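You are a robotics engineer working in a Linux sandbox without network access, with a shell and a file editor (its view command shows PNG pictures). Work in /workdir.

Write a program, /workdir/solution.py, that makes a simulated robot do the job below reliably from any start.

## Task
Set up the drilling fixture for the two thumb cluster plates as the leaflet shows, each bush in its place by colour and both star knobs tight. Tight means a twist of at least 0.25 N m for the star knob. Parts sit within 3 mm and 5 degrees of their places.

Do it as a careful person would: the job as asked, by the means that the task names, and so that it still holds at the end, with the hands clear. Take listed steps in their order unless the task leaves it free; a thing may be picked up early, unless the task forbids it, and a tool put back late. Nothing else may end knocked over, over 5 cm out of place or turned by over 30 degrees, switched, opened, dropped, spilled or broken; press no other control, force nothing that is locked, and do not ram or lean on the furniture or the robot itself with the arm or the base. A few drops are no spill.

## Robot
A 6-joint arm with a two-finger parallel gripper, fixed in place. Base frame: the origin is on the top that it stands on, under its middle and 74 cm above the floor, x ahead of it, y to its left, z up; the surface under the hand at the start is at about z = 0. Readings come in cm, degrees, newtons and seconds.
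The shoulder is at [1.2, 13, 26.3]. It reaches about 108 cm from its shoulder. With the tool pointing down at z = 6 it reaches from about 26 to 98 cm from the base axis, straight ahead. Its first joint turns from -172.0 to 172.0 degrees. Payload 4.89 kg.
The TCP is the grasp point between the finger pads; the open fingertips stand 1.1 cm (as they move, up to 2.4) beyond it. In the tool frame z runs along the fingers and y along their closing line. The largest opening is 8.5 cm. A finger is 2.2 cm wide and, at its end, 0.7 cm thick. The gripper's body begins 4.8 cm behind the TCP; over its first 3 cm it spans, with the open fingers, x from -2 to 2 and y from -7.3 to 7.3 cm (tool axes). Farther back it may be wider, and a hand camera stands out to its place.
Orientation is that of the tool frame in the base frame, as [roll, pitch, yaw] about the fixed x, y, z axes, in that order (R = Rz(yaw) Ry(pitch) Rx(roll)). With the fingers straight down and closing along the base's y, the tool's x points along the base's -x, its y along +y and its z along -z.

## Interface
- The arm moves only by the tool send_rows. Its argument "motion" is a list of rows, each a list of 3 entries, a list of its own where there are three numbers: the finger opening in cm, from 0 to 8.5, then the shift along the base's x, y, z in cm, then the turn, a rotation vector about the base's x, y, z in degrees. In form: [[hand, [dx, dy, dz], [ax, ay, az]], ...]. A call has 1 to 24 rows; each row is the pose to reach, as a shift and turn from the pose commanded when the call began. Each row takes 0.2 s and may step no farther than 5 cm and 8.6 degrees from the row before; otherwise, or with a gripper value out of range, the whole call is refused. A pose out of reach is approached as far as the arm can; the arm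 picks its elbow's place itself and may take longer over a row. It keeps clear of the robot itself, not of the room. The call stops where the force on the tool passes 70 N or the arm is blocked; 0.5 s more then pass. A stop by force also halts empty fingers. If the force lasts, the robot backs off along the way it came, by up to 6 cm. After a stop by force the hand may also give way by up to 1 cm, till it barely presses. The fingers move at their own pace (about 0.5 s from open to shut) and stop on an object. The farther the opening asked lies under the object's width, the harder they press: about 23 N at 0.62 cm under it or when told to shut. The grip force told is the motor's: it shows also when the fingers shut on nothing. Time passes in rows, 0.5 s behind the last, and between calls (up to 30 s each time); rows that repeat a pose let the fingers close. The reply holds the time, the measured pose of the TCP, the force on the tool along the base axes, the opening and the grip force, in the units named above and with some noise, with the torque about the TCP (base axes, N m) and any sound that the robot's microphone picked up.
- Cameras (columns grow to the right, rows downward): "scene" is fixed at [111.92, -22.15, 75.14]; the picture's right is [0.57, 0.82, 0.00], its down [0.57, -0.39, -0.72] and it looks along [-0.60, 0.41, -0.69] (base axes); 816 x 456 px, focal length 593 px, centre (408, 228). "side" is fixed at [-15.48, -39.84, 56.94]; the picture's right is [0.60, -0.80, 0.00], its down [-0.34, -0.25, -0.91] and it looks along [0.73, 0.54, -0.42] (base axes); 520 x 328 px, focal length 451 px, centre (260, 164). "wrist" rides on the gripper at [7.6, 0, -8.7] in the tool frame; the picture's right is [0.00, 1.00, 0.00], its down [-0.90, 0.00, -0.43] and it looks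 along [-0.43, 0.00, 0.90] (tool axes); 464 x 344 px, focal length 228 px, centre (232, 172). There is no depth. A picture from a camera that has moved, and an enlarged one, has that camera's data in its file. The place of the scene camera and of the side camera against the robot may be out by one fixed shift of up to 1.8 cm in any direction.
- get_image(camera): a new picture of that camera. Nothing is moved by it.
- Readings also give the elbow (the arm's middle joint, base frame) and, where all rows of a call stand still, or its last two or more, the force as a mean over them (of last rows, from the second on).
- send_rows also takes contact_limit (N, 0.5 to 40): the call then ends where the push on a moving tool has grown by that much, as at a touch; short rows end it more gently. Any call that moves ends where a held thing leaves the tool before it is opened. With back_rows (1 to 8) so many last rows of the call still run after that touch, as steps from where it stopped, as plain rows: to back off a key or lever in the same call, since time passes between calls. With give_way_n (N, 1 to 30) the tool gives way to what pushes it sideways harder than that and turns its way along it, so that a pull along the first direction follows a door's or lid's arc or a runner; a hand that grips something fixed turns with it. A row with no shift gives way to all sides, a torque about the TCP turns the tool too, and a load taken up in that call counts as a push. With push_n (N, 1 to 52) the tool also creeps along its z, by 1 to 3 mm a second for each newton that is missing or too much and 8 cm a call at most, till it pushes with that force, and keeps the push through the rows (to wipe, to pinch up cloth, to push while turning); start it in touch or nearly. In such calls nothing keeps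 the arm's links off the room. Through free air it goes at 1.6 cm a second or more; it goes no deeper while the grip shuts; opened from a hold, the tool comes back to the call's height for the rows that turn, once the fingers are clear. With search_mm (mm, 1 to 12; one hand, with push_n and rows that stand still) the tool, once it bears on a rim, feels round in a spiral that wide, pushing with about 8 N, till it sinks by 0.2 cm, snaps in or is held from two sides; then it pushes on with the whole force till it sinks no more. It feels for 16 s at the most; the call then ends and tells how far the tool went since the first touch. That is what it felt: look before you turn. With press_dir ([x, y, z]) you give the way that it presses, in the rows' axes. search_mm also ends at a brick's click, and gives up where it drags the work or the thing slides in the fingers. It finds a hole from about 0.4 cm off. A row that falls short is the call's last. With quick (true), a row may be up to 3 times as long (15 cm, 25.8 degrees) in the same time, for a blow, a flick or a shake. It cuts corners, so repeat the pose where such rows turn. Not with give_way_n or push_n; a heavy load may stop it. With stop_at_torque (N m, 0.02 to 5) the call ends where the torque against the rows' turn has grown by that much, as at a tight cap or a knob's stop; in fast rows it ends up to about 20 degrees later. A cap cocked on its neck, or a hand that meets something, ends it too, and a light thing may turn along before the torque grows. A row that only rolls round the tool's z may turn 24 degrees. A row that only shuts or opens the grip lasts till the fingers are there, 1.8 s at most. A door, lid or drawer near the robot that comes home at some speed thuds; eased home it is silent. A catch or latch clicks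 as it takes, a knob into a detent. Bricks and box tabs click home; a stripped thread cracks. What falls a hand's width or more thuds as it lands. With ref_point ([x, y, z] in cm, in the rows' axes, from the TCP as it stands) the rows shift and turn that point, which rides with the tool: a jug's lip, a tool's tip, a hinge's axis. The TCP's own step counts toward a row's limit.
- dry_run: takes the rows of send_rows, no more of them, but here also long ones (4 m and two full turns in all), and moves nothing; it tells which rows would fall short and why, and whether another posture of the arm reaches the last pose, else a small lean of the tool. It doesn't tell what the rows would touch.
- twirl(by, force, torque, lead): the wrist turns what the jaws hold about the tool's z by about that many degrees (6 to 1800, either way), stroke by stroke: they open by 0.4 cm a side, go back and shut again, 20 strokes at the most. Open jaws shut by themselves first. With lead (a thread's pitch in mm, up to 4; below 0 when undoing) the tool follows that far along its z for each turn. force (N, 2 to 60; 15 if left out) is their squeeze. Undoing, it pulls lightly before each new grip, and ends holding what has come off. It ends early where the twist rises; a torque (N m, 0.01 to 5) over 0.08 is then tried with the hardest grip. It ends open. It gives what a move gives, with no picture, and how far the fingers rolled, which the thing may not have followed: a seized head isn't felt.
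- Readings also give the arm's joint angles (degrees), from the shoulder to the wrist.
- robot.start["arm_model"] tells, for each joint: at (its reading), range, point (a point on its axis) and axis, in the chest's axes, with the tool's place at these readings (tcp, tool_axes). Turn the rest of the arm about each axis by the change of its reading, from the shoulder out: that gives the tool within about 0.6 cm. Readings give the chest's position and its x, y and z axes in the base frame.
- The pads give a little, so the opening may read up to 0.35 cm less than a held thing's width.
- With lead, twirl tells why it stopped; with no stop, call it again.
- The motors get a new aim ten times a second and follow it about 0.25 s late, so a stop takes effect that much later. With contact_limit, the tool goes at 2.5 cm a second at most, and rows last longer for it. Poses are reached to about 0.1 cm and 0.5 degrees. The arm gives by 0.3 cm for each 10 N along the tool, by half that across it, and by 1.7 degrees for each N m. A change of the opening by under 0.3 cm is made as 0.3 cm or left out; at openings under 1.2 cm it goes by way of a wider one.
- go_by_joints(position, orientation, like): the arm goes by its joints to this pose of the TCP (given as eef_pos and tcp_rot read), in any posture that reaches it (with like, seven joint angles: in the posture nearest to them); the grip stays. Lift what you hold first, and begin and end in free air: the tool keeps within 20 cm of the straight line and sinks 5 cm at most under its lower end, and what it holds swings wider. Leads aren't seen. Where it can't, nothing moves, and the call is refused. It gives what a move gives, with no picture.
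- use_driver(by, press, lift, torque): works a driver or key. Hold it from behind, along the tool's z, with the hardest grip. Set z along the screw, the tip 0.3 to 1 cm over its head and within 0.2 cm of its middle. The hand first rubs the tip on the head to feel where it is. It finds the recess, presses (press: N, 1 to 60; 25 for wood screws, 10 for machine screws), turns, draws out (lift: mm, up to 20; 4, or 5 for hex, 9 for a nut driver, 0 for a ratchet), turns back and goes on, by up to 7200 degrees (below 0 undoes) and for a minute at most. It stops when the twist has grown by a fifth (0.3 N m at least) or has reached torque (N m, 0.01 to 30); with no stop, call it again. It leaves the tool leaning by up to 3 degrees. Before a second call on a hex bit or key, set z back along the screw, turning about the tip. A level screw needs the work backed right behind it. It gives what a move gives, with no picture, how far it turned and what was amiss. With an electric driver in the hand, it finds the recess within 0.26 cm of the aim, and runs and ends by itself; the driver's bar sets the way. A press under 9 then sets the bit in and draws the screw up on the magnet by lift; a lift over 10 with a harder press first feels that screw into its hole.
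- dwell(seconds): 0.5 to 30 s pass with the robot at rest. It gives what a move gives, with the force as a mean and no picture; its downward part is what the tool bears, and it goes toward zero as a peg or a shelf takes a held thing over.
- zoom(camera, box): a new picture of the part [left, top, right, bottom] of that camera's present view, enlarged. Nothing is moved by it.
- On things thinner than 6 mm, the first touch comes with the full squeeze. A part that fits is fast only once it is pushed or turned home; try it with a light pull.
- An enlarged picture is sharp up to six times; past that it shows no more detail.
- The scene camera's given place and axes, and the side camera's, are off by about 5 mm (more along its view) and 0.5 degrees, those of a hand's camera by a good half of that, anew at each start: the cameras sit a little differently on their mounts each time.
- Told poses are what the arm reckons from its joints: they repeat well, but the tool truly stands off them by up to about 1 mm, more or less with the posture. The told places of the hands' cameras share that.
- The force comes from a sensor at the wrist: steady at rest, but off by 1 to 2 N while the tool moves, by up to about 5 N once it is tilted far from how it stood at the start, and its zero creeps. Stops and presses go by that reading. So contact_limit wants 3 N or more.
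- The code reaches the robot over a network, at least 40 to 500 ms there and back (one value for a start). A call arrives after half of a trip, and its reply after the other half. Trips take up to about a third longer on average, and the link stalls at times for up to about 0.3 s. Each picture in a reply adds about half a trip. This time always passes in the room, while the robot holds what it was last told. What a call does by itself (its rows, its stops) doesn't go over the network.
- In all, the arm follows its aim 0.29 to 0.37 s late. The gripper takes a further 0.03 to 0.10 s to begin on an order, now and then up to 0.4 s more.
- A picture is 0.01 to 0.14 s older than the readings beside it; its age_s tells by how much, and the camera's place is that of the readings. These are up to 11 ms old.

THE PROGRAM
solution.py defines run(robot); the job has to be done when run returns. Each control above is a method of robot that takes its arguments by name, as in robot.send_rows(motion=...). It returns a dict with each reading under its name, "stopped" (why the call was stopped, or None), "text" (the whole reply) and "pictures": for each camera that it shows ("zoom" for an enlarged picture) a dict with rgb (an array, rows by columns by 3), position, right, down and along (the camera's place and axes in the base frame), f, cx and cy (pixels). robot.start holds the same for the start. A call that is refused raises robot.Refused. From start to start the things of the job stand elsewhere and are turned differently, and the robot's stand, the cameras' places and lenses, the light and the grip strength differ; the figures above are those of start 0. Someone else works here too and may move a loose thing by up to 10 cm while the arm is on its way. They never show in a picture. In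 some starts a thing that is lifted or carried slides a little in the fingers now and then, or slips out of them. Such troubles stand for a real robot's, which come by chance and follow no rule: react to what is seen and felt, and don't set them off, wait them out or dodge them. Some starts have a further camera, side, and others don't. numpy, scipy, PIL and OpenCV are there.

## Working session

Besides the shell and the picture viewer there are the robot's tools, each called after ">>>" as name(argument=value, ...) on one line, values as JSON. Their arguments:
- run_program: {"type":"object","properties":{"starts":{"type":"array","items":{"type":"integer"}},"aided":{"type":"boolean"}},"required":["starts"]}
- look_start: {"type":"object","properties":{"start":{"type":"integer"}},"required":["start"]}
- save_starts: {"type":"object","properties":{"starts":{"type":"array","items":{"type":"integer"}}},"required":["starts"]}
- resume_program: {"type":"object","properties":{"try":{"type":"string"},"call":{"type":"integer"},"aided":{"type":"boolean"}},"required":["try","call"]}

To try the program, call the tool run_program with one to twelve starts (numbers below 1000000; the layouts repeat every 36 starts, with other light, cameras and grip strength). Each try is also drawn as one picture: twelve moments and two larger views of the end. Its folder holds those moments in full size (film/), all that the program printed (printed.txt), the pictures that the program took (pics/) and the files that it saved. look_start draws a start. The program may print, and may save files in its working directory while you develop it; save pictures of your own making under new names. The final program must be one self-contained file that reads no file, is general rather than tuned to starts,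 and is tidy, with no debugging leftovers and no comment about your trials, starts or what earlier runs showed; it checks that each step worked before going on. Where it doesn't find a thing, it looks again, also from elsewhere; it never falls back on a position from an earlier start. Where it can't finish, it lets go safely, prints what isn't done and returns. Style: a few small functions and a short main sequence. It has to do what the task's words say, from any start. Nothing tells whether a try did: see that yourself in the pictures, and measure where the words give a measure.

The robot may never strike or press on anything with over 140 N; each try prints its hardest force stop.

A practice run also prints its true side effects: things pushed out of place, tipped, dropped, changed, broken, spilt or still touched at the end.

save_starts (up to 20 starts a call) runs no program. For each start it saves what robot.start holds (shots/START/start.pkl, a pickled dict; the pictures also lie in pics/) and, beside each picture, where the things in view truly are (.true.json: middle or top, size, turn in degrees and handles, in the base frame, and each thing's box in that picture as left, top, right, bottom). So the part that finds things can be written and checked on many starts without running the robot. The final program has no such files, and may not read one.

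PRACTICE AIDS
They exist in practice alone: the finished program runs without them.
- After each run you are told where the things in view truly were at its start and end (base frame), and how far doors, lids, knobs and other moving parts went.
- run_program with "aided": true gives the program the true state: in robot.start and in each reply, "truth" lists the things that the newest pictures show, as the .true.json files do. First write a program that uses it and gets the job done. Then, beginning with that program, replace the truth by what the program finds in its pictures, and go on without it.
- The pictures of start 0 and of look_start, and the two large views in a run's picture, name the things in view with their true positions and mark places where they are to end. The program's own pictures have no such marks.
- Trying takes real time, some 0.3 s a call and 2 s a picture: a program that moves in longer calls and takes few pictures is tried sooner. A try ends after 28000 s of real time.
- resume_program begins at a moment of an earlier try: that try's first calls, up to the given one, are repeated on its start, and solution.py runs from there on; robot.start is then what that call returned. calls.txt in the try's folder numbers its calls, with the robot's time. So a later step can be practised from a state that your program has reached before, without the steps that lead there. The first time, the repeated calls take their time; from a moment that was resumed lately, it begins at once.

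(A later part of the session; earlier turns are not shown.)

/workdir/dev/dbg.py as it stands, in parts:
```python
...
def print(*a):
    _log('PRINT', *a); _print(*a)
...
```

```bash
cd /workdir; cat runs/011_start13/log.txt | cut -c1-420
```

```text
   4.0 c6        fit find_fixture fixture base share 0.87 d [ 0.01 -0.12 -0.36] rot [0.   0.   0.73]
  13.4 c19   stock 16 [('drill template', [10.0, 11.0, 0.0]), ('backing board', [-11.9, 11.6, 0.0]), ('thumb cluster plate', [-30.3, 0.9, 1.4]), ('thumb cluster plate', [-28.6, 9.9, 1.4]), ('star knob', [27.1, 8.1, 0.0]), ('star knob', [34.0, 23.7, 0.0]), ('clamp strap', [10.1, -11.9, 0.0]), ('clamp strap', [29.8, 15.6, 0.0]), ('gold bush', [24.1, -3.3, 0.6]), ('gold bush', [28.4, -15.4, 0.0]), ('black bush', [21.9, 
  20.0 c23       fit calibrate fixture base share 0.93 d [-0.07  0.09 -0.34] rot [0.   0.   0.07]
  20.0 c23       fit calibrate fixture base share 0.93 d [ 0. -0. -0.] rot [ 0.  0. -0.]
  24.3 c27       fit calibrate fixture base share 0.99 d [-0.05 -0.14 -0.39] rot [0.   0.   0.06]
  24.3 c27       fit calibrate fixture base share 0.99 d [ 0. -0. -0.] rot [ 0.  0. -0.]
  28.6 c31       fit calibrate fixture base share 0.98 d [-0.28 -0.28 -0.28] rot [0.   0.   0.04]
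  28.6 c31       fit calibrate fixture base share 0.98 d [-0. -0. -0.] rot [0. 0. 0.]
  28.6 c31       fit calibrate fixture base share 0.95 d [ 0. -0.  0.] rot [0.   0.   0.03]
  28.6 c31       fit calibrate fixture base share 0.95 d [-0.  0.  0.] rot [0. 0. 0.]
  28.6 c31   cal [ 51.99 -11.61   0.  ] -44.89 [-0.11 -0.02 -0.38] [0.12 0.03 0.  ]
  28.6 c31   stock 16 [('drill template', [9.9, 11.2, 0.0]), ('backing board', [-11.9, 11.9, 0.0]), ('thumb cluster plate', [-30.5, 1.1, 1.4]), ('thumb cluster plate', [-28.7, 10.1, 1.4]), ('star knob', [27.0, 8.3, 0.0]), ('star knob', [34.0, 24.0, 0.0]), ('clamp strap', [10.0, -11.9, 0.0]), ('clamp strap', [29.7, 15.8, 0.0]), ('gold bush', [24.0, -3.2, 0.6]), ('gold bush', [28.3, -15.4, 0.0]), ('black bush', [4.6, -
  36.4 c35     near [('drill template', [9.9, 11.2, 0.0]), ('star knob', [27.0, 8.3, 0.0]), ('clamp strap', [29.7, 15.9, 0.0]), ('gold bush', [24.0, -3.2, 0.6]), ('gold bush', [28.3, -15.4, 0.0]), ('black bush', [21.7, -14.2, 0.0]), ('clamp washer', [28.0, 1.2, 2.0]), ('clamp washer', [32.0, 1.2, 2.0]), ('locating pin', [24.0, 1.2, 0.6]), ('locating pin', [20.0, 1.2, 0.6])]
  36.4 c36     plan locating pin [20.02  1.21  0.6 ] tilt 0 cpu 0.1 dry 0 cost 0.4 lean 0 hold 1.00 drop 0.00 tool [0. 0. 5.] take 0.0/2.20 leave 0.0/2.20
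  40.1 c39       fit pick locating pin share 0.92 d [ 0.03 -0.02  0.  ] rot [0. 0. 0.]
  45.0 c41       lower missing -0.07 w 2.16
  52.9 c47       fit look_in_hand locating pin share 0.94 d [-0.03  0.04  0.  ] rot [0. 0. 0.]
  52.9 c47       fit look_in_hand locating pin share 0.98 d [ 0.04 -0.01 -0.09] rot [-0.23  0.07  0.  ]
  57.5 c50       lower missing 0.01 w 1.00
  60.3 c53       fit is_fitted locating pin share 0.76 d [-0.07  0.02  0.  ] rot [0.   0.   0.06]
  60.3 c53   DONE locating pin
  64.7 c57     near [('drill template', [9.9, 11.2, 0.0]), ('star knob', [27.0, 8.3, 0.0]), ('clamp strap', [29.7, 15.8, 0.0]), ('gold bush', [24.0, -3.2, 0.6]), ('gold bush', [28.3, -15.4, 0.0]), ('black bush', [21.7, -14.2, 0.0]), ('black bush', [41.4, -1.8, 1.0]), ('clamp washer', [28.0, 1.2, 2.0]), ('clamp washer', [32.0, 1.2, 2.0]), ('locating pin', [24.0, 1.2, 0.6])]
  64.7 c58     plan locating pin [24.03  1.2   0.6 ] tilt 0 cpu 0.0 dry 0 cost 0.4 lean 0 hold 1.00 drop 0.00 tool [0. 0. 5.] take 0.0/2.20 leave 0.0/2.20
  68.7 c61       fit pick locating pin share 0.89 d [0.03 0.01 0.  ] rot [0. 0. 0.]
  73.5 c63       lower missing 0.03 w 2.24
  81.1 c69       fit look_in_hand locating pin share 1.00 d [0.07 0.14 0.  ] rot [-0. -0. -0.]
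  81.1 c69       fit look_in_hand locating pin share 1.00 d [ 0.09  0.13 -0.02] rot [-0.06 -0.25  0.  ]
  85.8 c72       lower missing 0.06 w 1.00
  88.6 c75       fit is_fitted locating pin share 0.78 d [-0.07  0.02  0.  ] rot [0.   0.   0.08]
  88.6 c75   DONE locating pin
  92.5 c79     near [('drill template', [10.0, 11.2, 0.0]), ('backing board', [-11.9, 11.9, 0.0])]
  92.5 c81     plan backing board [-11.89  11.92   0.  ] tilt 0 cpu 0.3 dry 0 cost 2.0 lean 0 hold 0.71 drop 0.00 tool [0.   0.   2.19] take 0.4/6.80 leave 0.0/6.80
  99.2 c84       fit pick backing board share 1.00 d [-0.08  0.01  0.  ] rot [0.   0.   0.01]
 102.2 c86       lower missing 0.01 w 6.80
 112.4 c92       fit look_in_hand backing board share 0.98 d [0.04 0.02 0.  ] rot [0.  0.  0.2]
 112.4 c92       fit look_in_hand backing board share 1.00 d [0.03 0.02 0.01] rot [-0.22  0.19  0.22]
 118.7 c95       send_rows {'contact_limit': 8} |  [-0.07  0.    4.01] [-0.6  0.4  0.1] w 5.6 []
 118.7 c95       lower missing 0.19 w 5.60
 121.5 c98       fit is_fitted backing board share 0.73 d [-0.   -0.03  0.  ] rot [ 0.   0.  -0.1]
 121.5 c98   DONE backing board
 126.1 c102    near [('thumb cluster plate', [-28.7, 10.1, 1.4]), ('thumb cluster plate', [-30.5, 1.1, 1.4])]
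 126.1 c103    plan thumb cluster plate [-28.74  10.14   1.4 ] tilt 0 cpu 0.2 dry 0 cost 1.4 lean 0 hold 1.00 drop 0.42 tool [0.  0.  1.7] take 0.2/6.80 leave 1.1/6.80
 131.9 c106      fit pick thumb cluster plate share 0.98 d [ 0.02 -0.07  0.  ] rot [0.   0.   0.01]
 135.3 c108      lower missing 0.00 w 6.80
 143.9 c114      fit look_in_hand thumb cluster plate share 0.98 d [0.02 0.09 0.  ] rot [0.   0.   0.05]
 143.9 c114      fit look_in_hand thumb cluster plate share 0.99 d [ 0.03  0.09 -0.03] rot [-0.25  0.03  0.03]
 149.4 c117      lower missing -0.04 w 5.60
 152.2 c120      fit is_fitted thumb cluster plate share 0.80 d [ 0.03 -0.08  0.  ] rot [ 0.    0.   -0.11]
 152.2 c120  DONE thumb cluster plate
 156.8 c124    near [('thumb cluster plate', [-30.4, 1.1, 1.4])]
 156.8 c126    plan thumb cluster plate [-30.43   1.11   1.4 ] tilt 0 cpu 0.0 dry 0 cost 2.9 lean 6 hold 0.96 drop 0.53 tool [1.18 0.   1.69] take 0.1/6.80 leave 1.3/6.80
 162.4 c129      fit pick thumb cluster plate share 0.98 d [-0.   -0.05  0.  ] rot [0.   0.   0.04]
 165.3 c131      lower missing 0.03 w 6.84
 173.2 c137      fit look_in_hand thumb cluster plate share 0.95 d [-0.03  0.03  0.  ] rot [-0.   0.   0.1]
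 173.2 c137      fit look_in_hand thumb cluster plate share 0.96 d [-0.04  0.04 -0.  ] rot [-0.21 -0.07  0.08]
 178.4 c140      lower missing 0.03 w 5.60
 181.2 c143      fit is_fitted thumb cluster plate share 0.82 d [ 0.04 -0.09  0.  ] rot [ 0.    0.   -0.13]
 181.2 c143  DONE thumb cluster plate
 185.0 c147    near [('drill template', [9.9, 11.2, 0.0]), ('star knob', [27.0, 8.3, 0.0])]
 185.0 c149    plan drill template [ 9.92 11.18  0.  ] tilt 0 cpu 0.3 dry 0 cost 1.4 lean 0 hold 0.79 drop 0.00 tool [0.   0.   2.19] take 0.1/6.80 leave 0.0/6.80
 190.1 c152      fit pick drill template share 0.99 d [ 0.01 -0.05  0.  ] rot [ 0.    0.   -0.02]
 193.1 c154      lower missing -0.03 w 6.84
 201.1 c160      fit look_in_hand drill template share 0.94 d [-0.04  0.04 -0.  ] rot [-0.   -0.    0.05]
 201.1 c160      fit look_in_hand drill template share 0.94 d [-0.04  0.04 -0.  ] rot [-0.02 -0.11  0.05]
 206.5 c163      send_rows {'contact_limit': 8} |  [0.14 0.   5.51] [-1.2  0.4 -0.3] w 5.6 []
 206.5 c163      lower missing 0.23 w 5.60
 209.3 c166      fit is_fitted drill template share 0.87 d [ 0.1  -0.13  0.  ] rot [0.   0.   0.03]
 209.3 c166  DONE drill template
 214.6 c171    near [('star knob', [27.0, 8.3, 0.0]), ('clamp strap', [29.5, 15.4, 0.0]), ('gold bush', [24.0, -3.2, 0.6]), ('gold bush', [28.3, -15.4, 0.0]), ('black bush', [21.7, -14.1, 0.0]), ('clamp washer', [28.0, 1.2, 2.0]), ('clamp washer', [32.0, 1.2, 2.0])]
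 214.6 c173    plan gold bush [24.01 -3.17  0.6 ] tilt 0 cpu 0.8 dry 0 cost 2.3 lean 0 hold 0.57 drop 0.00 tool [0.   0.   3.72] take 0.0/3.15 leave 0.1/3.15
 219.9 c176      fit pick gold bush share 0.95 d [ 0.01 -0.04  0.  ] rot [0. 0. 0.]
 223.3 c178      lower missing 0.06 w 3.16
 231.1 c184      fit look_in_hand gold bush share 0.94 d [-0.01  0.08  0.  ] rot [ 0. -0. -0.]
 231.1 c184      fit look_in_hand gold bush share 0.94 d [-0.06  0.14  0.09] rot [-0.12  0.21 -0.  ]
 235.6 c187      send_rows {'contact_limit': 8} |  [-3.54 -1.32  7.19] [-0.5  0.1  1.1] w 2.0 []
 235.6 c187      lower missing 0.29 w 2.00
 238.4 c190      fit is_fitted gold bush share 0.80 d [ 0.05 -0.13  0.  ] rot [0.   0.   0.06]
 238.4 c190  DONE gold bush
 243.0 c194    near [('gold bush', [28.3, -15.4, 0.0]), ('black bush', [21.7, -14.1, 0.0]), ('black bush', [40.5, -8.6, 1.0]), ('clamp washer', [32.0, 1.2, 2.0]), ('clamp washer', [28.0, 1.2, 2.0])]
 243.0 c196    plan gold bush [ 28.29 -15.37   0.  ] tilt 0 cpu 1.2 dry 0 cost 2.2 lean 0 hold 0.57 drop 0.00 tool [0.   0.   3.72] take 0.0/3.15 leave 0.0/3.15
 248.6 c199      fit pick gold bush share 0.90 d [0.02 0.   0.  ] rot [ 0.  0. -0.]
 252.0 c201      lower missing -0.09 w 3.12
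 260.0 c207      fit look_in_hand gold bush share 0.95 d [0.01 0.03 0.  ] rot [-0. -0. -0.]
 260.0 c207      fit look_in_hand gold bush share 0.97 d [-0.07  0.1   0.12] rot [1.71 1.57 0.  ]
 264.4 c210      send_rows {'contact_limit': 8} |  [3.13 1.27 7.05] [-1.3 -0.3  1.9] w 2.0 []
 264.4 c210      lower missing 0.30 w 2.00
 267.2 c213      fit is_fitted gold bush share 0.78 d [ 0.05 -0.14  0.  ] rot [0. 0. 0.]
 267.2 c213  DONE gold bush
 271.1 c217    near [('clamp strap', [10.0, -11.9, 0.0]), ('black bush', [4.6, -20.5, 0.0])]
 271.1 c219    plan black bush [  4.61 -20.49   0.  ] tilt 0 cpu 1.0 dry 0 cost 2.2 lean 0 hold 0.57 drop 0.00 tool [0.   0.   3.72] take 0.0/3.15 leave 0.0/3.15
 276.3 c222      fit pick black bush share 0.96 d [ 0.03 -0.04  0.  ] rot [0. 0. 0.]
 279.7 c224      lower missing 0.06 w 3.12
 287.6 c230      fit look_in_hand black bush share 0.90 d [-0.03 -0.    0.  ] rot [ 0. -0. -0.]
 287.6 c230      fit look_in_hand black bush share 0.90 d [-0.04 -0.   -0.01] rot [ 0.68  1.43 -0.  ]
 292.1 c233      send_rows {'contact_limit': 8} |  [-1.4   1.25  7.2 ] [-1.   0.1  0.8] w 1.96 []
 292.1 c233      lower missing 0.30 w 1.96
 294.9 c236      fit is_fitted black bush share 0.83 d [ 0.04 -0.13  0.  ] rot [0.   0.   0.04]
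 294.9 c236  DONE black bush
 299.1 c240    near [('black bush', [21.7, -14.1, 0.0]), ('clamp washer', [28.0, 1.2, 2.0])]
 299.1 c241    plan black bush [ 21.68 -14.13   0.  ] tilt 0 cpu 1.7 dry 0 cost 2.6 lean 0 hold 0.64 drop 0.00 tool [0.  0.  3.6] take 0.0/3.15 leave 0.7/3.15
 305.1 c244      fit pick black bush share 0.94 d [ 0.01 -0.03  0.  ] rot [0. 0. 0.]
 308.5 c246      lower missing -0.02 w 3.12
 317.1 c252      fit look_in_hand black bush share 0.91 d [-0.06 -0.02  0.  ] rot [ 0. -0. -0.]
 317.1 c252      fit look_in_hand black bush share 0.92 d [-0.1  -0.05  0.06] rot [-2.04  1.91 -0.02]
 321.5 c255      send_rows {'contact_limit': 8} |  [ 0.82 -1.25  6.98] [-1.1  0.4  0.4] w 2.0 []
 321.5 c255      lower missing 0.29 w 2.00
 324.3 c258      fit is_fitted black bush share 0.78 d [0.09 0.04 0.  ] rot [ 0.  0. -0.]
 324.3 c258  DONE black bush
 329.1 c262    near [('clamp strap', [10.1, -11.9, 0.0])]
 329.1 c264    plan clamp strap [ 10.08 -11.92   0.  ] tilt 0 cpu 0.1 dry 0 cost 1.5 lean 0 hold 0.79 drop 0.00 tool [0.   0.   2.62] take 0.2/3.40 leave 0.1/3.40
 334.4 c267      fit pick clamp strap share 0.92 d [-0.01  0.05  0.  ] rot [0.   0.   0.13]
 337.4 c269      lower missing -0.06 w 3.40
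 344.3 c274      fit look_in_hand clamp strap share 0.98 d [ 0.12  0.03 -0.  ] rot [ 0.   -0.    0.19]
 344.3 c274      fit look_in_hand clamp strap share 0.98 d [0.12 0.05 0.02] rot [ 0.76 -0.24  0.23]
 349.8 c277      send_rows {'contact_limit': 8} |  [-9.91 -0.05  6.9 ] [-1.1  0.1  0.8] w 2.2 []
 349.8 c277      lower missing 0.21 w 2.20
 352.8 c280      fit is_fitted clamp strap share 0.82 d [ 0.01 -0.12  0.  ] rot [ 0.    0.   -0.23]
 352.8 c280  DONE clamp strap
 357.6 c284    near [('star knob', [27.0, 8.3, 0.0]), ('star knob', [34.0, 24.0, 0.0]), ('clamp strap', [29.7, 15.8, 0.0]), ('black bush', [42.1, 5.3, 1.0]), ('clamp washer', [28.0, 1.2, 2.0]), ('clamp washer', [32.0, 1.2, 2.0])]
 357.6 c286    plan clamp strap [29.69 15.82  0.  ] tilt 0 cpu 0.0 dry 0 cost 1.4 lean 0 hold 0.79 drop 0.00 tool [0.   0.   2.62] take 0.1/3.40 leave 0.0/3.40
 364.0 c289      fit pick clamp strap share 0.84 d [0.   0.03 0.  ] rot [ 0.    0.   -0.07]
 367.0 c291      lower missing 0.03 w 3.44
 373.6 c296      fit look_in_hand clamp strap share 0.92 d [0.06 0.06 0.  ] rot [ 0.   -0.   -0.02]
 373.6 c296      fit look_in_hand clamp strap share 0.93 d [ 0.09  0.03 -0.05] rot [-0.03 -0.12 -0.07]
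 379.1 c299      send_rows {'contact_limit': 8} |  [ 9.81 -0.01  7.  ] [-1.6  0.   1.1] w 2.2 []
 379.1 c299      lower missing 0.23 w 2.20
 381.9 c302      fit is_fitted clamp strap share 0.78 d [ 0.   -0.11  0.  ] rot [ 0.    0.   -0.38]
 381.9 c302  DONE clamp strap
 385.9 c306    near [('star knob', [27.0, 8.3, 0.0]), ('clamp washer', [32.0, 1.2, 2.0]), ('clamp washer', [28.0, 1.2, 2.0])]
 385.9 c307    plan clamp washer [28.02  1.23  2.  ] tilt 0 cpu 0.4 dry 0 cost 1.2 lean 0 hold 1.00 drop 0.37 tool [0.   0.   2.18] take 0.0/3.45 leave 1.1/3.45
 390.8 c310      fit pick clamp washer share 0.86 d [ 0.01 -0.04  0.  ] rot [ 0.  0. -0.]
 393.7 c312      lower missing 0.01 w 3.44
 401.0 c317      fit look_in_hand clamp washer share 0.65 d [ 0.02  0.08 -0.  ] rot [-0. -0. -0.]
 401.0 c317      fit look_in_hand clamp washer share 0.79 d [-0.01  0.11  0.04] rot [-2.77  1.94 -0.04]
 405.7 c320      send_rows {'contact_limit': 8} |  [-9.74 -0.13  7.8 ] [-0.7  0.4  1.4] w 2.2 []
 405.7 c320      lower missing 0.17 w 2.20
 408.5 c323      fit is_fitted clamp washer share 0.69 d [ 0.06 -0.07  0.  ] rot [ 0.    0.   -0.03]
 408.5 c323  DONE clamp washer
 413.3 c327    near [('star knob', [27.0, 8.4, 0.0]), ('clamp washer', [32.0, 1.2, 2.0])]
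 413.3 c328    plan clamp washer [32.04  1.23  2.  ] tilt 0 cpu 0.4 dry 0 cost 1.2 lean 0 hold 1.00 drop 0.37 tool [0.   0.   2.18] take 0.0/3.45 leave 1.1/3.45
 418.0 c331      fit pick clamp washer share 0.85 d [-0.06  0.    0.  ] rot [ 0.  0. -0.]
 420.8 c333      lower missing -0.06 w 3.44
 428.4 c339      fit look_in_hand clamp washer share 0.71 d [ 0.04 -0.02 -0.  ] rot [-0.  0.  0.]
 428.4 c339      fit look_in_hand clamp washer share 0.88 d [ 0.32 -0.18 -0.46] rot [-4.51 -4.67  0.01]
 432.9 c342      send_rows {'contact_limit': 8} |  [ 9.72 -0.06  9.01] [-0.3 -0.4  1.7] w 2.2 []
 432.9 c342      lower missing 0.92 w 2.20
 438.0 c343      send_rows {'push_n': 10, 'search_mm': 4, 'press_dir': [0, 0, -1]} |  [9.9  0.07 7.86] [-1.  -0.9  1.5] w 2.2 []
 440.8 c346      fit is_fitted clamp washer share 0.73 d [ 0.06 -0.08  0.  ] rot [0.   0.   0.04]
 440.8 c346  DONE clamp washer
 444.8 c350    near [('star knob', [27.0, 8.3, 0.0]), ('star knob', [34.0, 23.9, 0.0]), ('black bush', [41.3, 10.3, 1.0])]
 444.8 c351    plan star knob [27.   8.3  0. ] tilt 0 cpu 0.1 dry 0 cost 0.5 lean 0 hold 1.00 drop 0.00 tool [0.   0.   3.44] take 0.1/4.95 leave 0.0/4.95
 449.6 c354      fit pick star knob share 0.91 d [ 0.02 -0.02  0.  ] rot [ 0.    0.   -0.11]
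 453.5 c356      lower missing -0.02 w 5.00
 461.4 c361      fit look_in_hand star knob share 0.82 d [-0.05  0.03 -0.  ] rot [ 0.   -0.    0.05]
 461.4 c361      fit look_in_hand star knob share 0.86 d [-0.02 -0.   -0.07] rot [-0.98  0.87 -0.58]
 465.8 c364      send_rows {'contact_limit': 5} |  [-9.74  0.06  9.93] [-1.2  0.2  0.9] w 3.8 []
 465.8 c364      lower missing 0.89 w 3.80
 531.3 c365      twirl {'by': 1800, 'force': 20, 'torque': 0.4, 'lead': 1.25} |  [-9.8   0.02  9.62] [-1.  -0.5  0.5] w 5.68 []
 534.1 c368      fit is_fitted star knob share 0.23 d [ 0.11 -0.05  0.  ] rot [0.   0.   3.16]
 534.1 c368      fit is_fitted star knob share 0.25 d [0.06 0.27 0.  ] rot [0.   0.   0.99]
 534.1 c368      fit is_fitted star knob share 0.26 d [0.05 0.1  0.  ] rot [ 0.    0.   -1.51]
 534.1 c368      fit is_fitted star knob share 0.49 d [-0.27 -0.    0.  ] rot [ 0.    0.   -0.86]
 534.1 c368  DONE star knob
 541.0 c372    near [('star knob', [34.0, 24.0, -0.0])]
 541.0 c373    plan star knob [34.02 23.96 -0.  ] tilt 0 cpu 0.0 dry 0 cost 0.5 lean 0 hold 1.00 drop 0.00 tool [0.   0.   3.44] take 0.1/4.95 leave 0.0/4.95
 546.0 c376      fit pick star knob share 0.91 d [-0.03 -0.03  0.  ] rot [ 0.    0.   -0.24]
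 549.8 c378      lower missing -0.04 w 4.96
 556.9 c383      fit look_in_hand star knob share 0.83 d [-0.03  0.05  0.  ] rot [-0.  -0.   0.7]
 556.9 c383      fit look_in_hand star knob share 0.83 d [-0.01  0.03 -0.04] rot [-0.69  0.86  0.54]
 561.3 c386      send_rows {'contact_limit': 5} |  [9.87 0.06 9.87] [-2.4 -1.4  0.8] w 3.8 []
 561.3 c386      lower missing 0.85 w 3.80
 628.1 c387      twirl {'by': 1800, 'force': 20, 'torque': 0.4, 'lead': 1.25} |  [9.77 0.03 9.51] [-0.9  0.2  0.5] w 5.56 []
 630.9 c390      fit is_fitted star knob share 0.24 d [ 0.12 -0.06  0.  ] rot [0.   0.   3.69]
 630.9 c390      fit is_fitted star knob share 0.19 d [0.08 0.3  0.  ] rot [ 0.    0.   -1.54]
 630.9 c390      fit is_fitted star knob share 0.23 d [0.08 0.07 0.  ] rot [ 0.    0.   -1.99]
 630.9 c390      fit is_fitted star knob share 0.43 d [-0.26 -0.01  0.  ] rot [ 0.    0.   -1.23]
 630.9 c390  DONE star knob
```

```bash
cd /workdir; ls runs/011_start13; grep -n -i twirl runs/011_start13/calls.txt | cut -c1-900; sed -n '360,368p' runs/011_start13/calls.txt | cut -c1-500; cat runs/011_start13/printed.txt | head -30; grep -n -i twirl runs/011_start10/log.txt | cut -c1-400
```

```text
calls.txt
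film
film.png
fits.pkl
log.txt
pics
printed.txt
solution.py
365:365 531.3 s twirl
387:387 628.1 s twirl
360 461.4 s send_rows
361 461.5 s zoom
362 462.7 s send_rows
363 463.8 s send_rows
364 465.8 s send_rows
365 531.3 s twirl
366 532.6 s send_rows
367 534.1 s send_rows
368 534.3 s zoom
t=633
163: 749.6 c415      twirl {'by': 1800, 'force': 20, 'torque': 0.4, 'lead': 1.25} |  [-9.89  0.01  9.58] [-0.1 -0.9  0. ] w 5.68 []
```

```bash
cd /workdir; cat > solution.py <<'EOF'
def run(robot):
    print(robot.start["text"][:1500])
    for k in range(4):
        r = robot.twirl(by=1800, force=20, torque=0.4, lead=1.25)
        print(k, r["text"], {a:b for a,b in r.items() if a not in ('text','pictures')})
EOF
```

```text
(no output)
```

>>> resume_program(try="011_start13", call=364)

```text
start 13: the program ran to its end; ended at 642 s after 4 calls; force stops 0; side effects: none; picture: runs/012_start13/film.png
truly, at the start (base frame, cm): backing board middle [52.0, 5.2, 0.5], turned 114.0 degrees; thumb cluster plate middle [31.2, 10.6, 1.6], turned -57.0 degrees; thumb cluster plate middle [38.8, 15.8, 1.6], turned -55.0 degrees; drill template middle [66.9, -10.7, 0.5], turned -50.0 degrees; wide drill bush middle [66.7, -30.9, 1.6], turned -45.0 degrees; narrow drill bush middle [40.8, -29.4, 1.0], turned -114.0 degrees; narrow drill bush middle [57.3, -37.0, 1.0], turned 100.0 degrees; wide drill bush middle [61.1, -42.5, 1.0], turned 130.0 degrees; locating pin middle [67.0, -24.9, 3.0], turned -45.0 degrees; clamp strap middle [50.6, -27.2, 0.5], turned -154.0 degrees; clamp washer middle [72.6, -30.6, 2.2], turned -45.0 degrees; locating pin middle [69.8, -27.8, 3.0], turned -45.0 degrees; clamp strap middle [84.1, -21.4, 0.5], turned 18.0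 degrees; clamp washer middle [75.5, -33.4, 2.2], turned -45.0 degrees; star knob middle [76.9, -24.8, 1.3], turned -54.0 degrees; star knob middle [92.9, -18.7, 1.3], turned -167.0 degrees
truly, at the end (base frame, cm): backing board middle [51.9, -11.7, 2.3], turned -45.0 degrees; thumb cluster plate middle [52.0, -11.7, 3.2], turned -45.0 degrees; thumb cluster plate middle [52.0, -11.7, 2.9], turned -45.0 degrees; drill template middle [52.0, -11.7, 3.8], turned -45.0 degrees; wide drill bush middle [48.4, -10.1, 4.3], turned -61.0 degrees; narrow drill bush middle [51.8, -9.8, 4.4], turned -84.0 degrees; narrow drill bush middle [51.6, -13.2, 4.4], turned -170.0 degrees; wide drill bush middle [55.0, -12.9, 4.4], turned 130.0 degrees; locating pin middle [49.0, -6.7, 2.8], turned -44.0 degrees; clamp strap middle [45.0, -4.8, 4.8], turned 135.0 degrees; clamp washer middle [45.0, -4.8, 5.5], turned -45.0 degrees; locating pin middle [54.9, -16.4, 2.8], turned -44.0 degrees; clamp strap middle [58.9, -18.6, 4.8], turned -45.0 degrees; clamp washer middle [58.9, -18.6, 5.5], turned -45.0 degrees; star knob middle [45.0, -4.7, 7.0], turned -80.0 degrees; star knob middle [92.9, -18.7, 1.3], turned -167.0 degrees
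, 'tcp_rot': [-180.0, 0.2, -0.6], 'wrist_force': [-0.3, -0.6, 0.5], 'mean force': [-0.55, -0.47, 0.44], 'wrist_torque': [0.09, -0.07, -0.01], 'gripper_width': 5.68, 'gripper_force': 0.1, 'joint angles': [-26.6, 11.5, 0.0, 140.1, 151.5, 90.1, 154.0], 'elbow': [13.9, -3.21, 67.9], 'chest position': [-0.01, -0.01, 26.3], 'chest axes': [[1.0, 0.0, 0.0], [0.0, 1.0, 0.0], [0.0, 0.0, 1.0]], 'fingers rolled': 900.0, 'strokes': 6}
2 time_s: 630.0
eef_pos: [45.04, -4.66, 9.09]
tcp_rot: [-179.4, -0.7, 168.4]
wrist_force: [-0.4, -0.1, 0.1]
mean force: [-0.47, -0.43, -0.01]
wrist_torque: [0.04, -0.07, -0.01]
gripper_width: 5.64
gripper_force: 0.1
joint angles: [-26.2, 11.8, 0.0, 139.9, 151.2, 90.7, -14.7]
elbow: [14.1, -3.21, 67.91]
chest position: [-0.01, -0.01, 26.3]
chest axes: [[1.0, 0.0, 0.0], [0.0, 1.0, 0.0], [0.0, 0.0, 1.0]]
fingers rolled: 229.0
strokes: 4
stopped: the twist at the wrist rose to the torque asked for {'stopped': 'the twist at the wrist rose to the torque asked for', 'time_s': 630.0, 'eef_pos': [45.04, -4.66, 9.09], 'tcp_rot': [-179.4, -0.7, 168.4], 'wrist_force': [-0.4, -0.1, 0.1], 'mean force': [-0.47, -0.43, -0.01], 'wrist_torque': [0.04, -0.07, -0.01], 'gripper_width': 5.64, 'gripper_force': 0.1, 'joint angles': [-26.2, 11.8, 0.0, 139.9, 151.2, 90.7, -14.7], 'elbow': [14.1, -3.21, 67.91], 'chest position': [-0.01, -0.01, 26.3], 'chest axes': [[1.0, 0.0, 0.0], [0.0, 1.0, 0.0], [0.0, 0.0, 1.0]], 'fingers rolled': 229.0, 'strokes': 4}
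3 time_s: 642.2
eef_pos: [45.04, -4.65, 9.12]
tcp_rot: [-179.5, -0.9, 161.2]
wrist_force: [-0.8, -0.6, 0.6]
mean force: [-0.75, -0.42, 0.48]
wrist_torque: [0.1, -0.13, 0.0]
gripper_width: 5.68
gripper_force: 0.0
joint angles: [-26.3, 11.8, 0.0, 139.7, 150.7, 90.7, -7.5]
elbow: [14.1, -3.21, 67.91]
chest position: [-0.01, -0.01, 26.3]
chest axes: [[1.0, 0.0, 0.0], [0.0, 1.0, 0.0], [0.0, 0.0, 1.0]]
fingers rolled: 0.0
strokes: 2
stopped: the twist at the wrist rose to the torque asked for {'stopped': 'the twist at the wrist rose to the torque asked for', 'time_s': 642.2, 'eef_pos': [45.04, -4.65, 9.12], 'tcp_rot': [-179.5, -0.9, 161.2], 'wrist_force': [-0.8, -0.6, 0.6], 'mean force': [-0.75, -0.42, 0.48], 'wrist_torque': [0.1, -0.13, 0.0], 'gripper_width': 5.68, 'gripper_force': 0.0, 'joint angles': [-26.3, 11.8, 0.0, 139.7, 150.7, 90.7, -7.5], 'elbow': [14.1, -3.21, 67.91], 'chest position': [-0.01, -0.01, 26.3], 'chest axes': [[1.0, 0.0, 0.0], [0.0, 1.0, 0.0], [0.0, 0.0, 1.0]], 'fingers rolled': 0.0, 'strokes': 2}
```

```bash
cd /workdir; cat runs/012_start13/printed.txt | cut -c1-300 | head -80
```

```text
time_s: 465.8
eef_pos: [45.12, -4.68, 9.94]
tcp_rot: [-180.0, 0.2, 149.8]
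wrist_force: [-1.2, 0.2, 0.9]
wrist_torque: [0.05, -0.2, 0.01]
gripper_width: 3.8
gripper_force: 42.7
joint angles: [-26.7, 10.2, 0.0, 140.0, 150.4, 90.0, 3.5]
elbow: [13.11, -2.8, 68.11]
joints allow a turn about the tool's z of: [170.0, -170.0]
chest position: [-0.01, -0.01, 26.3]
chest axes: [[1.0, 0.0, 0.0], [0.0, 1.0, 0.0], [0.0, 0.0, 1.0]]
stopped in row 7: the force on the tool changed by as much as was asked; the commanded pose now lies on the row's line, as far along as the tool got
0 time_s: 531.3
eef_pos: [45.08, -4.66, 9.63]
tcp_rot: [-179.8, 0.4, -0.3]
wrist_force: [-1.0, -0.5, 0.5]
mean force: [-0.9, -0.67, 0.84]
wrist_torque: [0.07, -0.17, 0.0]
gripper_width: 5.68
gripper_force: 0.1
joint angles: [-26.7, 10.8, 0.0, 139.8, 150.2, 90.0, 153.5]
elbow: [13.39, -2.9, 68.12]
chest position: [-0.01, -0.01, 26.3]
chest axes: [[1.0, 0.0, 0.0], [0.0, 1.0, 0.0], [0.0, 0.0, 1.0]]
fingers rolled: 1050.0
strokes: 7 {'stopped': None, 'time_s': 531.3, 'eef_pos': [45.08, -4.66, 9.63], 'tcp_rot': [-179.8, 0.4, -0.3], 'wrist_force': [-1.0, -0.5, 0.5], 'mean force': [-0.9, -0.67, 0.84], 'wrist_torque': [0.07, -0.17, 0.0], 'gripper_width': 5.68, 'gripper_force': 0.1, 'joint angles': [-26.7, 10.8, 0.0, 139.
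1 time_s: 594.8
eef_pos: [45.08, -4.61, 9.21]
tcp_rot: [-180.0, 0.2, -0.6]
wrist_force: [-0.3, -0.6, 0.5]
mean force: [-0.55, -0.47, 0.44]
wrist_torque: [0.09, -0.07, -0.01]
gripper_width: 5.68
gripper_force: 0.1
joint angles: [-26.6, 11.5, 0.0, 140.1, 151.5, 90.1, 154.0]
elbow: [13.9, -3.21, 67.9]
chest position: [-0.01, -0.01, 26.3]
chest axes: [[1.0, 0.0, 0.0], [0.0, 1.0, 0.0], [0.0, 0.0, 1.0]]
fingers rolled: 900.0
strokes: 6 {'stopped': None, 'time_s': 594.8, 'eef_pos': [45.08, -4.61, 9.21], 'tcp_rot': [-180.0, 0.2, -0.6], 'wrist_force': [-0.3, -0.6, 0.5], 'mean force': [-0.55, -0.47, 0.44], 'wrist_torque': [0.09, -0.07, -0.01], 'gripper_width': 5.68, 'gripper_force': 0.1, 'joint angles': [-26.6, 11.5, 0.0, 1
2 time_s: 630.0
eef_pos: [45.04, -4.66, 9.09]
tcp_rot: [-179.4, -0.7, 168.4]
wrist_force: [-0.4, -0.1, 0.1]
mean force: [-0.47, -0.43, -0.01]
wrist_torque: [0.04, -0.07, -0.01]
gripper_width: 5.64
gripper_force: 0.1
joint angles: [-26.2, 11.8, 0.0, 139.9, 151.2, 90.7, -14.7]
elbow: [14.1, -3.21, 67.91]
chest position: [-0.01, -0.01, 26.3]
chest axes: [[1.0, 0.0, 0.0], [0.0, 1.0, 0.0], [0.0, 0.0, 1.0]]
fingers rolled: 229.0
strokes: 4
stopped: the twist at the wrist rose to the torque asked for {'stopped': 'the twist at the wrist rose to the torque asked for', 'time_s': 630.0, 'eef_pos': [45.04, -4.66, 9.09], 'tcp_rot': [-179.4, -0.7, 168.4], 'wrist_force': [-0.4, -0.1, 0.1], 'mean force': [-0.47, -0.43, -0.01], 'wrist_torque': [
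3 time_s: 642.2
eef_pos: [45.04, -4.65, 9.12]
tcp_rot: [-179.5, -0.9, 161.2]
wrist_force: [-0.8, -0.6, 0.6]
mean force: [-0.75, -0.42, 0.48]
wrist_torque: [0.1, -0.13, 0.0]
gripper_width: 5.68
gripper_force: 0.0
joint angles: [-26.3, 11.8, 0.0, 139.7, 150.7, 90.7, -7.5]
elbow: [14.1, -3.21, 67.91]
chest position: [-0.01, -0.01, 26.3]
chest axes: [[1.0, 0.0, 0.0], [0.0, 1.0, 0.0], [0.0, 0.0, 1.0]]
fingers rolled: 0.0
strokes: 2
stopped: the twist at the wrist rose to the torque asked for {'stopped': 'the twist at the wrist rose to the torque asked for', 'time_s': 642.2, 'eef_pos': [45.04, -4.65, 9.12], 'tcp_rot': [-179.5, -0.9, 161.2], 'wrist_force': [-0.8, -0.6, 0.6], 'mean force': [-0.75, -0.42, 0.48], 'wrist_torque': [0
```

View /workdir/runs/012_start13/film.png

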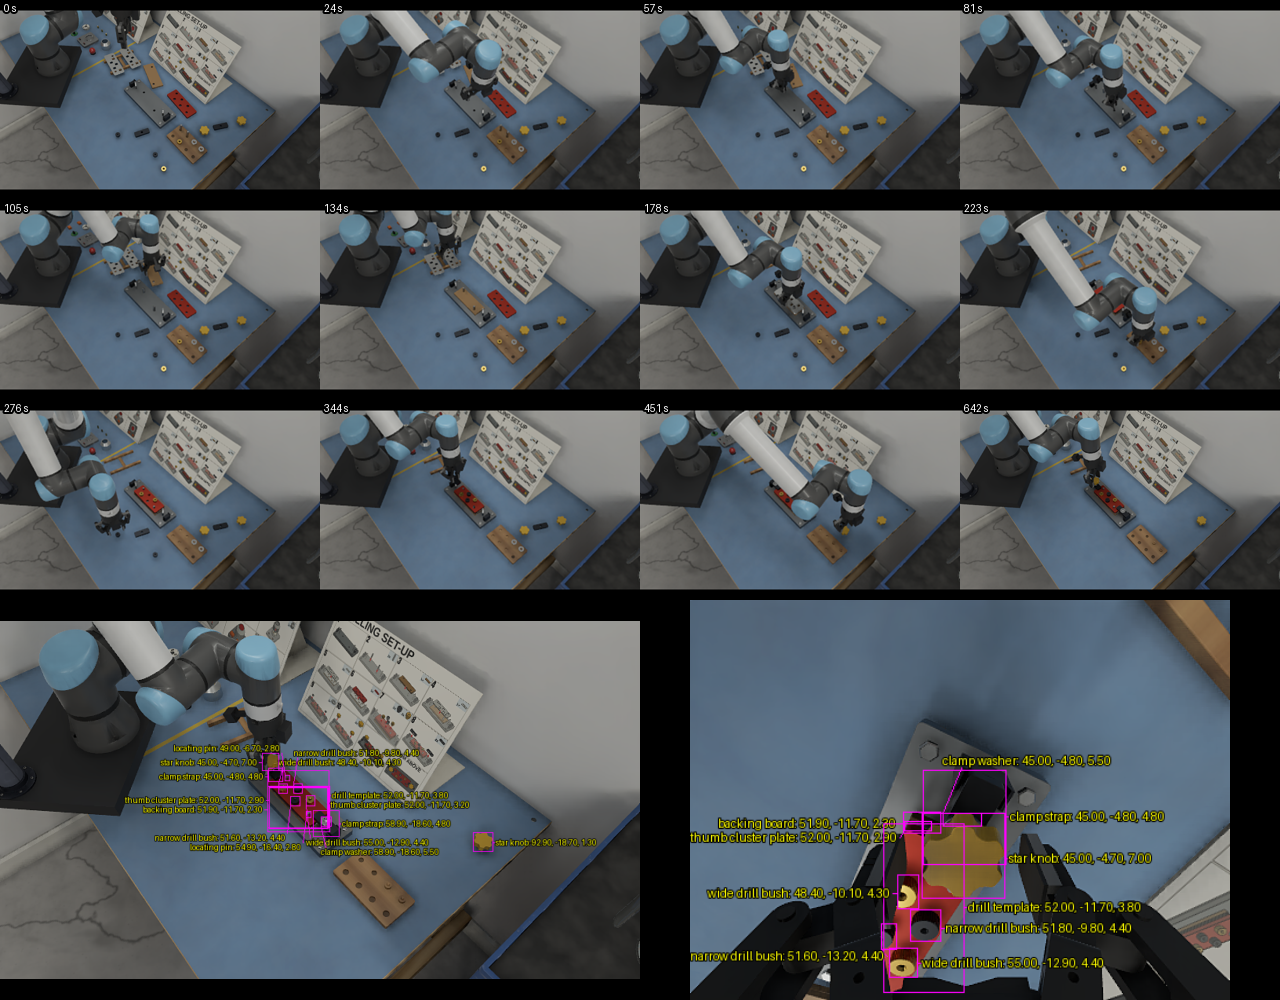

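```bash
cd /workdir; grep -v "fit \(pick\|look_in\|calib\)" runs/011_start10/log.txt | cut -c1-260 | tail -75
```

```text
 386.0 c224  DONE gold bush
 391.7 c228    near [('black bush', [27.0, -14.4, 0.0]), ('black bush', [36.4, -9.4, 0.0]), ('clamp washer', [32.0, 1.1, 2.0]), ('clamp washer', [28.0, 1.1, 2.0])]
 391.7 c230    plan black bush [ 27.  -14.4   0. ] tilt 0 cpu 1.2 dry 0 cost 2.2 lean 0 hold 0.57 drop 0.00 tool [0.   0.   3.72] take 0.0/3.15 leave 0.0/3.15
 403.9 c235      lower missing -0.01 w 3.12
 419.6 c244      send_rows {'contact_limit': 8} |  [-1.28  1.31  8.04] [-0.1 -0.3  1.2] w 1.96 []
 419.6 c244      lower missing 1.21 w 1.96
 424.0 c245      send_rows {'push_n': 10, 'search_mm': 4, 'press_dir': [0, 0, -1]} |  [-1.5   1.28  7.11] [-0.1  0.   0.3] w 1.96 []
 427.5 c248      fit is_fitted black bush share 0.81 d [0.01 0.01 0.  ] rot [0.   0.   0.07]
 427.5 c248  DONE black bush
 434.2 c252    near [('black bush', [36.4, -9.4, 0.0])]
 434.2 c253    plan black bush [36.37 -9.42  0.  ] tilt 0 cpu 1.6 dry 0 cost 2.6 lean 0 hold 0.64 drop 0.00 tool [0.  0.  3.6] take 0.0/3.15 leave 0.7/3.15
 448.2 c258      lower missing 0.02 w 3.12
 464.0 c267      send_rows {'contact_limit': 8} |  [ 0.85 -1.2   7.95] [0.3 0.2 0.6] w 1.96 []
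 464.0 c267      lower missing 1.20 w 1.96
 468.7 c268      send_rows {'push_n': 10, 'search_mm': 4, 'press_dir': [0, 0, -1]} |  [ 0.64 -1.38  7.06] [0.5 0.1 1.7] w 1.96 []
 472.3 c271      fit is_fitted black bush share 0.79 d [-0.14 -0.06  0.  ] rot [ 0.    0.   -0.06]
 472.3 c271  DONE black bush
 477.6 c275    near [('clamp strap', [-12.8, 9.3, -0.0])]
 477.6 c277    plan clamp strap [-12.83   9.26  -0.  ] tilt 0 cpu 0.1 dry 0 cost 1.4 lean 0 hold 0.79 drop 0.00 tool [0.   0.   2.62] take 0.1/3.40 leave 0.1/3.40
 489.4 c282      lower missing 0.04 w 3.43
 503.9 c290      send_rows {'contact_limit': 8} |  [-9.74 -0.    7.  ] [-0.7 -0.4  1. ] w 2.2 []
 503.9 c290      lower missing 0.23 w 2.20
 507.4 c293      fit is_fitted clamp strap share 0.80 d [ 0.13 -0.02  0.  ] rot [0.   0.   0.22]
 507.4 c293  DONE clamp strap
 513.4 c297    near [('clamp strap', [20.2, 22.5, 0.0]), ('gold bush', [22.9, 9.1, 1.0])]
 513.4 c336    plan clamp strap [20.18 22.53  0.  ] tilt 0 cpu 0.4 dry 35 cost 4.4 lean 18 hold 0.41 drop 0.00 tool [0.77 0.   2.86] take 0.2/3.40 leave 0.0/3.40
 541.7 c341      lower missing -0.03 w 3.37
 557.0 c349      send_rows {'contact_limit': 8} |  [10.62  0.02  7.21] [ 0.9 -0.3  1.4] w 2.2 []
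 557.0 c349      lower missing 0.26 w 2.20
 560.5 c352      fit is_fitted clamp strap share 0.86 d [0.13 0.   0.  ] rot [ 0.    0.   -0.54]
 560.5 c352  DONE clamp strap
 565.9 c356    near [('star knob', [24.2, 8.8, -0.0]), ('star knob', [36.0, 14.4, 0.0]), ('clamp washer', [32.0, 1.2, 2.0]), ('clamp washer', [28.0, 1.2, 2.0])]
 565.9 c357    plan clamp washer [28.    1.17  2.  ] tilt 0 cpu 0.4 dry 0 cost 1.2 lean 0 hold 1.00 drop 0.37 tool [0.   0.   2.18] take 0.0/3.45 leave 1.1/3.45
 576.7 c362      lower missing 0.05 w 3.48
 591.1 c370      send_rows {'contact_limit': 8} |  [-9.85 -0.    8.93] [-0.3 -0.2  0.3] w 2.2 []
 591.1 c370      lower missing 1.23 w 2.20
 606.3 c371      send_rows {'push_n': 10, 'search_mm': 4, 'press_dir': [0, 0, -1]} |  [-9.98  0.07  7.71] [ 0.  -0.6  1.2] w 2.2 []
 609.8 c374      fit is_fitted clamp washer share 0.62 d [-0.03  0.04  0.  ] rot [ 0.    0.   -0.04]
 609.8 c374  DONE clamp washer
 616.3 c378    near [('star knob', [24.2, 8.8, 0.0]), ('star knob', [36.0, 14.4, 0.0]), ('clamp washer', [32.0, 1.2, 2.0]), ('locating pin', [20.0, -3.2, 0.6]), ('locating pin', [20.0, 1.2, 0.6])]
 616.3 c379    plan clamp washer [32.01  1.18  2.  ] tilt 0 cpu 0.4 dry 0 cost 1.2 lean 0 hold 1.00 drop 0.37 tool [0.   0.   2.18] take 0.0/3.45 leave 1.1/3.45
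 629.2 c384      lower missing -0.01 w 3.43
 645.0 c393      lower missing 0.06 w 2.24
 648.9 c396      fit is_fitted clamp washer share 0.62 d [ 0.01 -0.04  0.  ] rot [ 0.    0.   -0.05]
 648.9 c396  DONE clamp washer
 654.2 c400    near [('star knob', [24.1, 8.8, 0.0]), ('star knob', [36.0, 14.4, 0.0]), ('locating pin', [24.0, -3.2, 0.6]), ('locating pin', [28.0, -3.2, 0.6]), ('locating pin', [32.0, -3.2, 0.6])]
 654.2 c401    plan star knob [24.14  8.83  0.  ] tilt 0 cpu 0.1 dry 0 cost 0.4 lean 0 hold 1.00 drop 0.00 tool [0.   0.   3.44] take 0.0/4.95 leave 0.0/4.95
 666.6 c406      lower missing -0.00 w 4.95
 682.0 c414      send_rows {'contact_limit': 5} |  [-9.78  0.03  9.96] [-0.1 -0.4  0.6] w 3.81 []
 682.0 c414      lower missing 0.73 w 3.81
 749.6 c415      twirl {'by': 1800, 'force': 20, 'torque': 0.4, 'lead': 1.25} |  [-9.89  0.01  9.58] [-0.1 -0.9  0. ] w 5.68 []
 753.2 c418      fit is_fitted star knob share 0.45 d [-0.09 -0.21  0.  ] rot [ 0.    0.   -4.14]
 753.2 c418      fit is_fitted star knob share 0.24 d [-0.26  0.38  0.  ] rot [0.   0.   2.13]
 753.2 c418      fit is_fitted star knob share 0.24 d [-0.13  0.28  0.  ] rot [ 0.    0.   -2.73]
 753.2 c418      fit is_fitted star knob share 0.22 d [-0.08 -0.05  0.  ] rot [0.   0.   3.96]
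 753.2 c418  DONE star knob
 761.3 c422    near [('star knob', [36.0, 14.4, -0.0])]
 761.3 c423    plan star knob [35.99 14.42 -0.  ] tilt 0 cpu 0.1 dry 0 cost 0.4 lean 0 hold 1.00 drop 0.00 tool [0.   0.   3.44] take 0.0/4.95 leave 0.0/4.95
 761.3 c423  PRINT Trying again: no clear way.
 770.1 c428    near [('star knob', [36.0, 14.4, 0.0])]
 770.1 c429    plan star knob [36.01 14.4   0.  ] tilt 0 cpu 0.0 dry 0 cost 0.4 lean 0 hold 1.00 drop 0.00 tool [0.   0.   3.44] take 0.0/4.95 leave 0.0/4.95
 770.1 c429  PRINT Trying again: no clear way.
 778.9 c434    near [('star knob', [36.0, 14.4, 0.0])]
 778.9 c435    plan star knob [35.98 14.39  0.  ] tilt 0 cpu 0.0 dry 0 cost 0.4 lean 0 hold 1.00 drop 0.00 tool [0.   0.   3.44] take 0.0/4.95 leave 0.0/4.95
 778.9 c435  PRINT Trying again: no clear way.
 787.2 c440    near [('star knob', [36.0, 14.4, 0.0])]
 787.2 c441    plan star knob [35.98 14.4   0.  ] tilt 0 cpu 0.0 dry 0 cost 0.4 lean 0 hold 1.00 drop 0.00 tool [0.   0.   3.44] take 0.0/4.95 leave 0.0/4.95
 787.2 c441  PRINT Trying again: no clear way.
 795.6 c446    near [('star knob', [36.0, 14.4, 0.0])]
 795.6 c447    plan star knob [35.99 14.42  0.  ] tilt 0 cpu 0.0 dry 0 cost 0.4 lean 0 hold 1.00 drop 0.00 tool [0.   0.   3.44] take 0.0/4.95 leave 0.0/4.95
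 795.6 c447  PRINT Trying again: no clear way.
 805.7 c453    near [('star knob', [36.0, 14.4, 0.0])]
 805.7 c454    plan star knob [36.01 14.42  0.  ] tilt 0 cpu 0.0 dry 0 cost 0.4 lean 0 hold 1.00 drop 0.00 tool [0.   0.   3.44] take 0.0/4.95 leave 0.0/4.95
 805.7 c454  PRINT Trying again: no clear way.
 812.1 c456  PRINT Stopped: the star knob could not be fitted. Not fitted: star knob.
```

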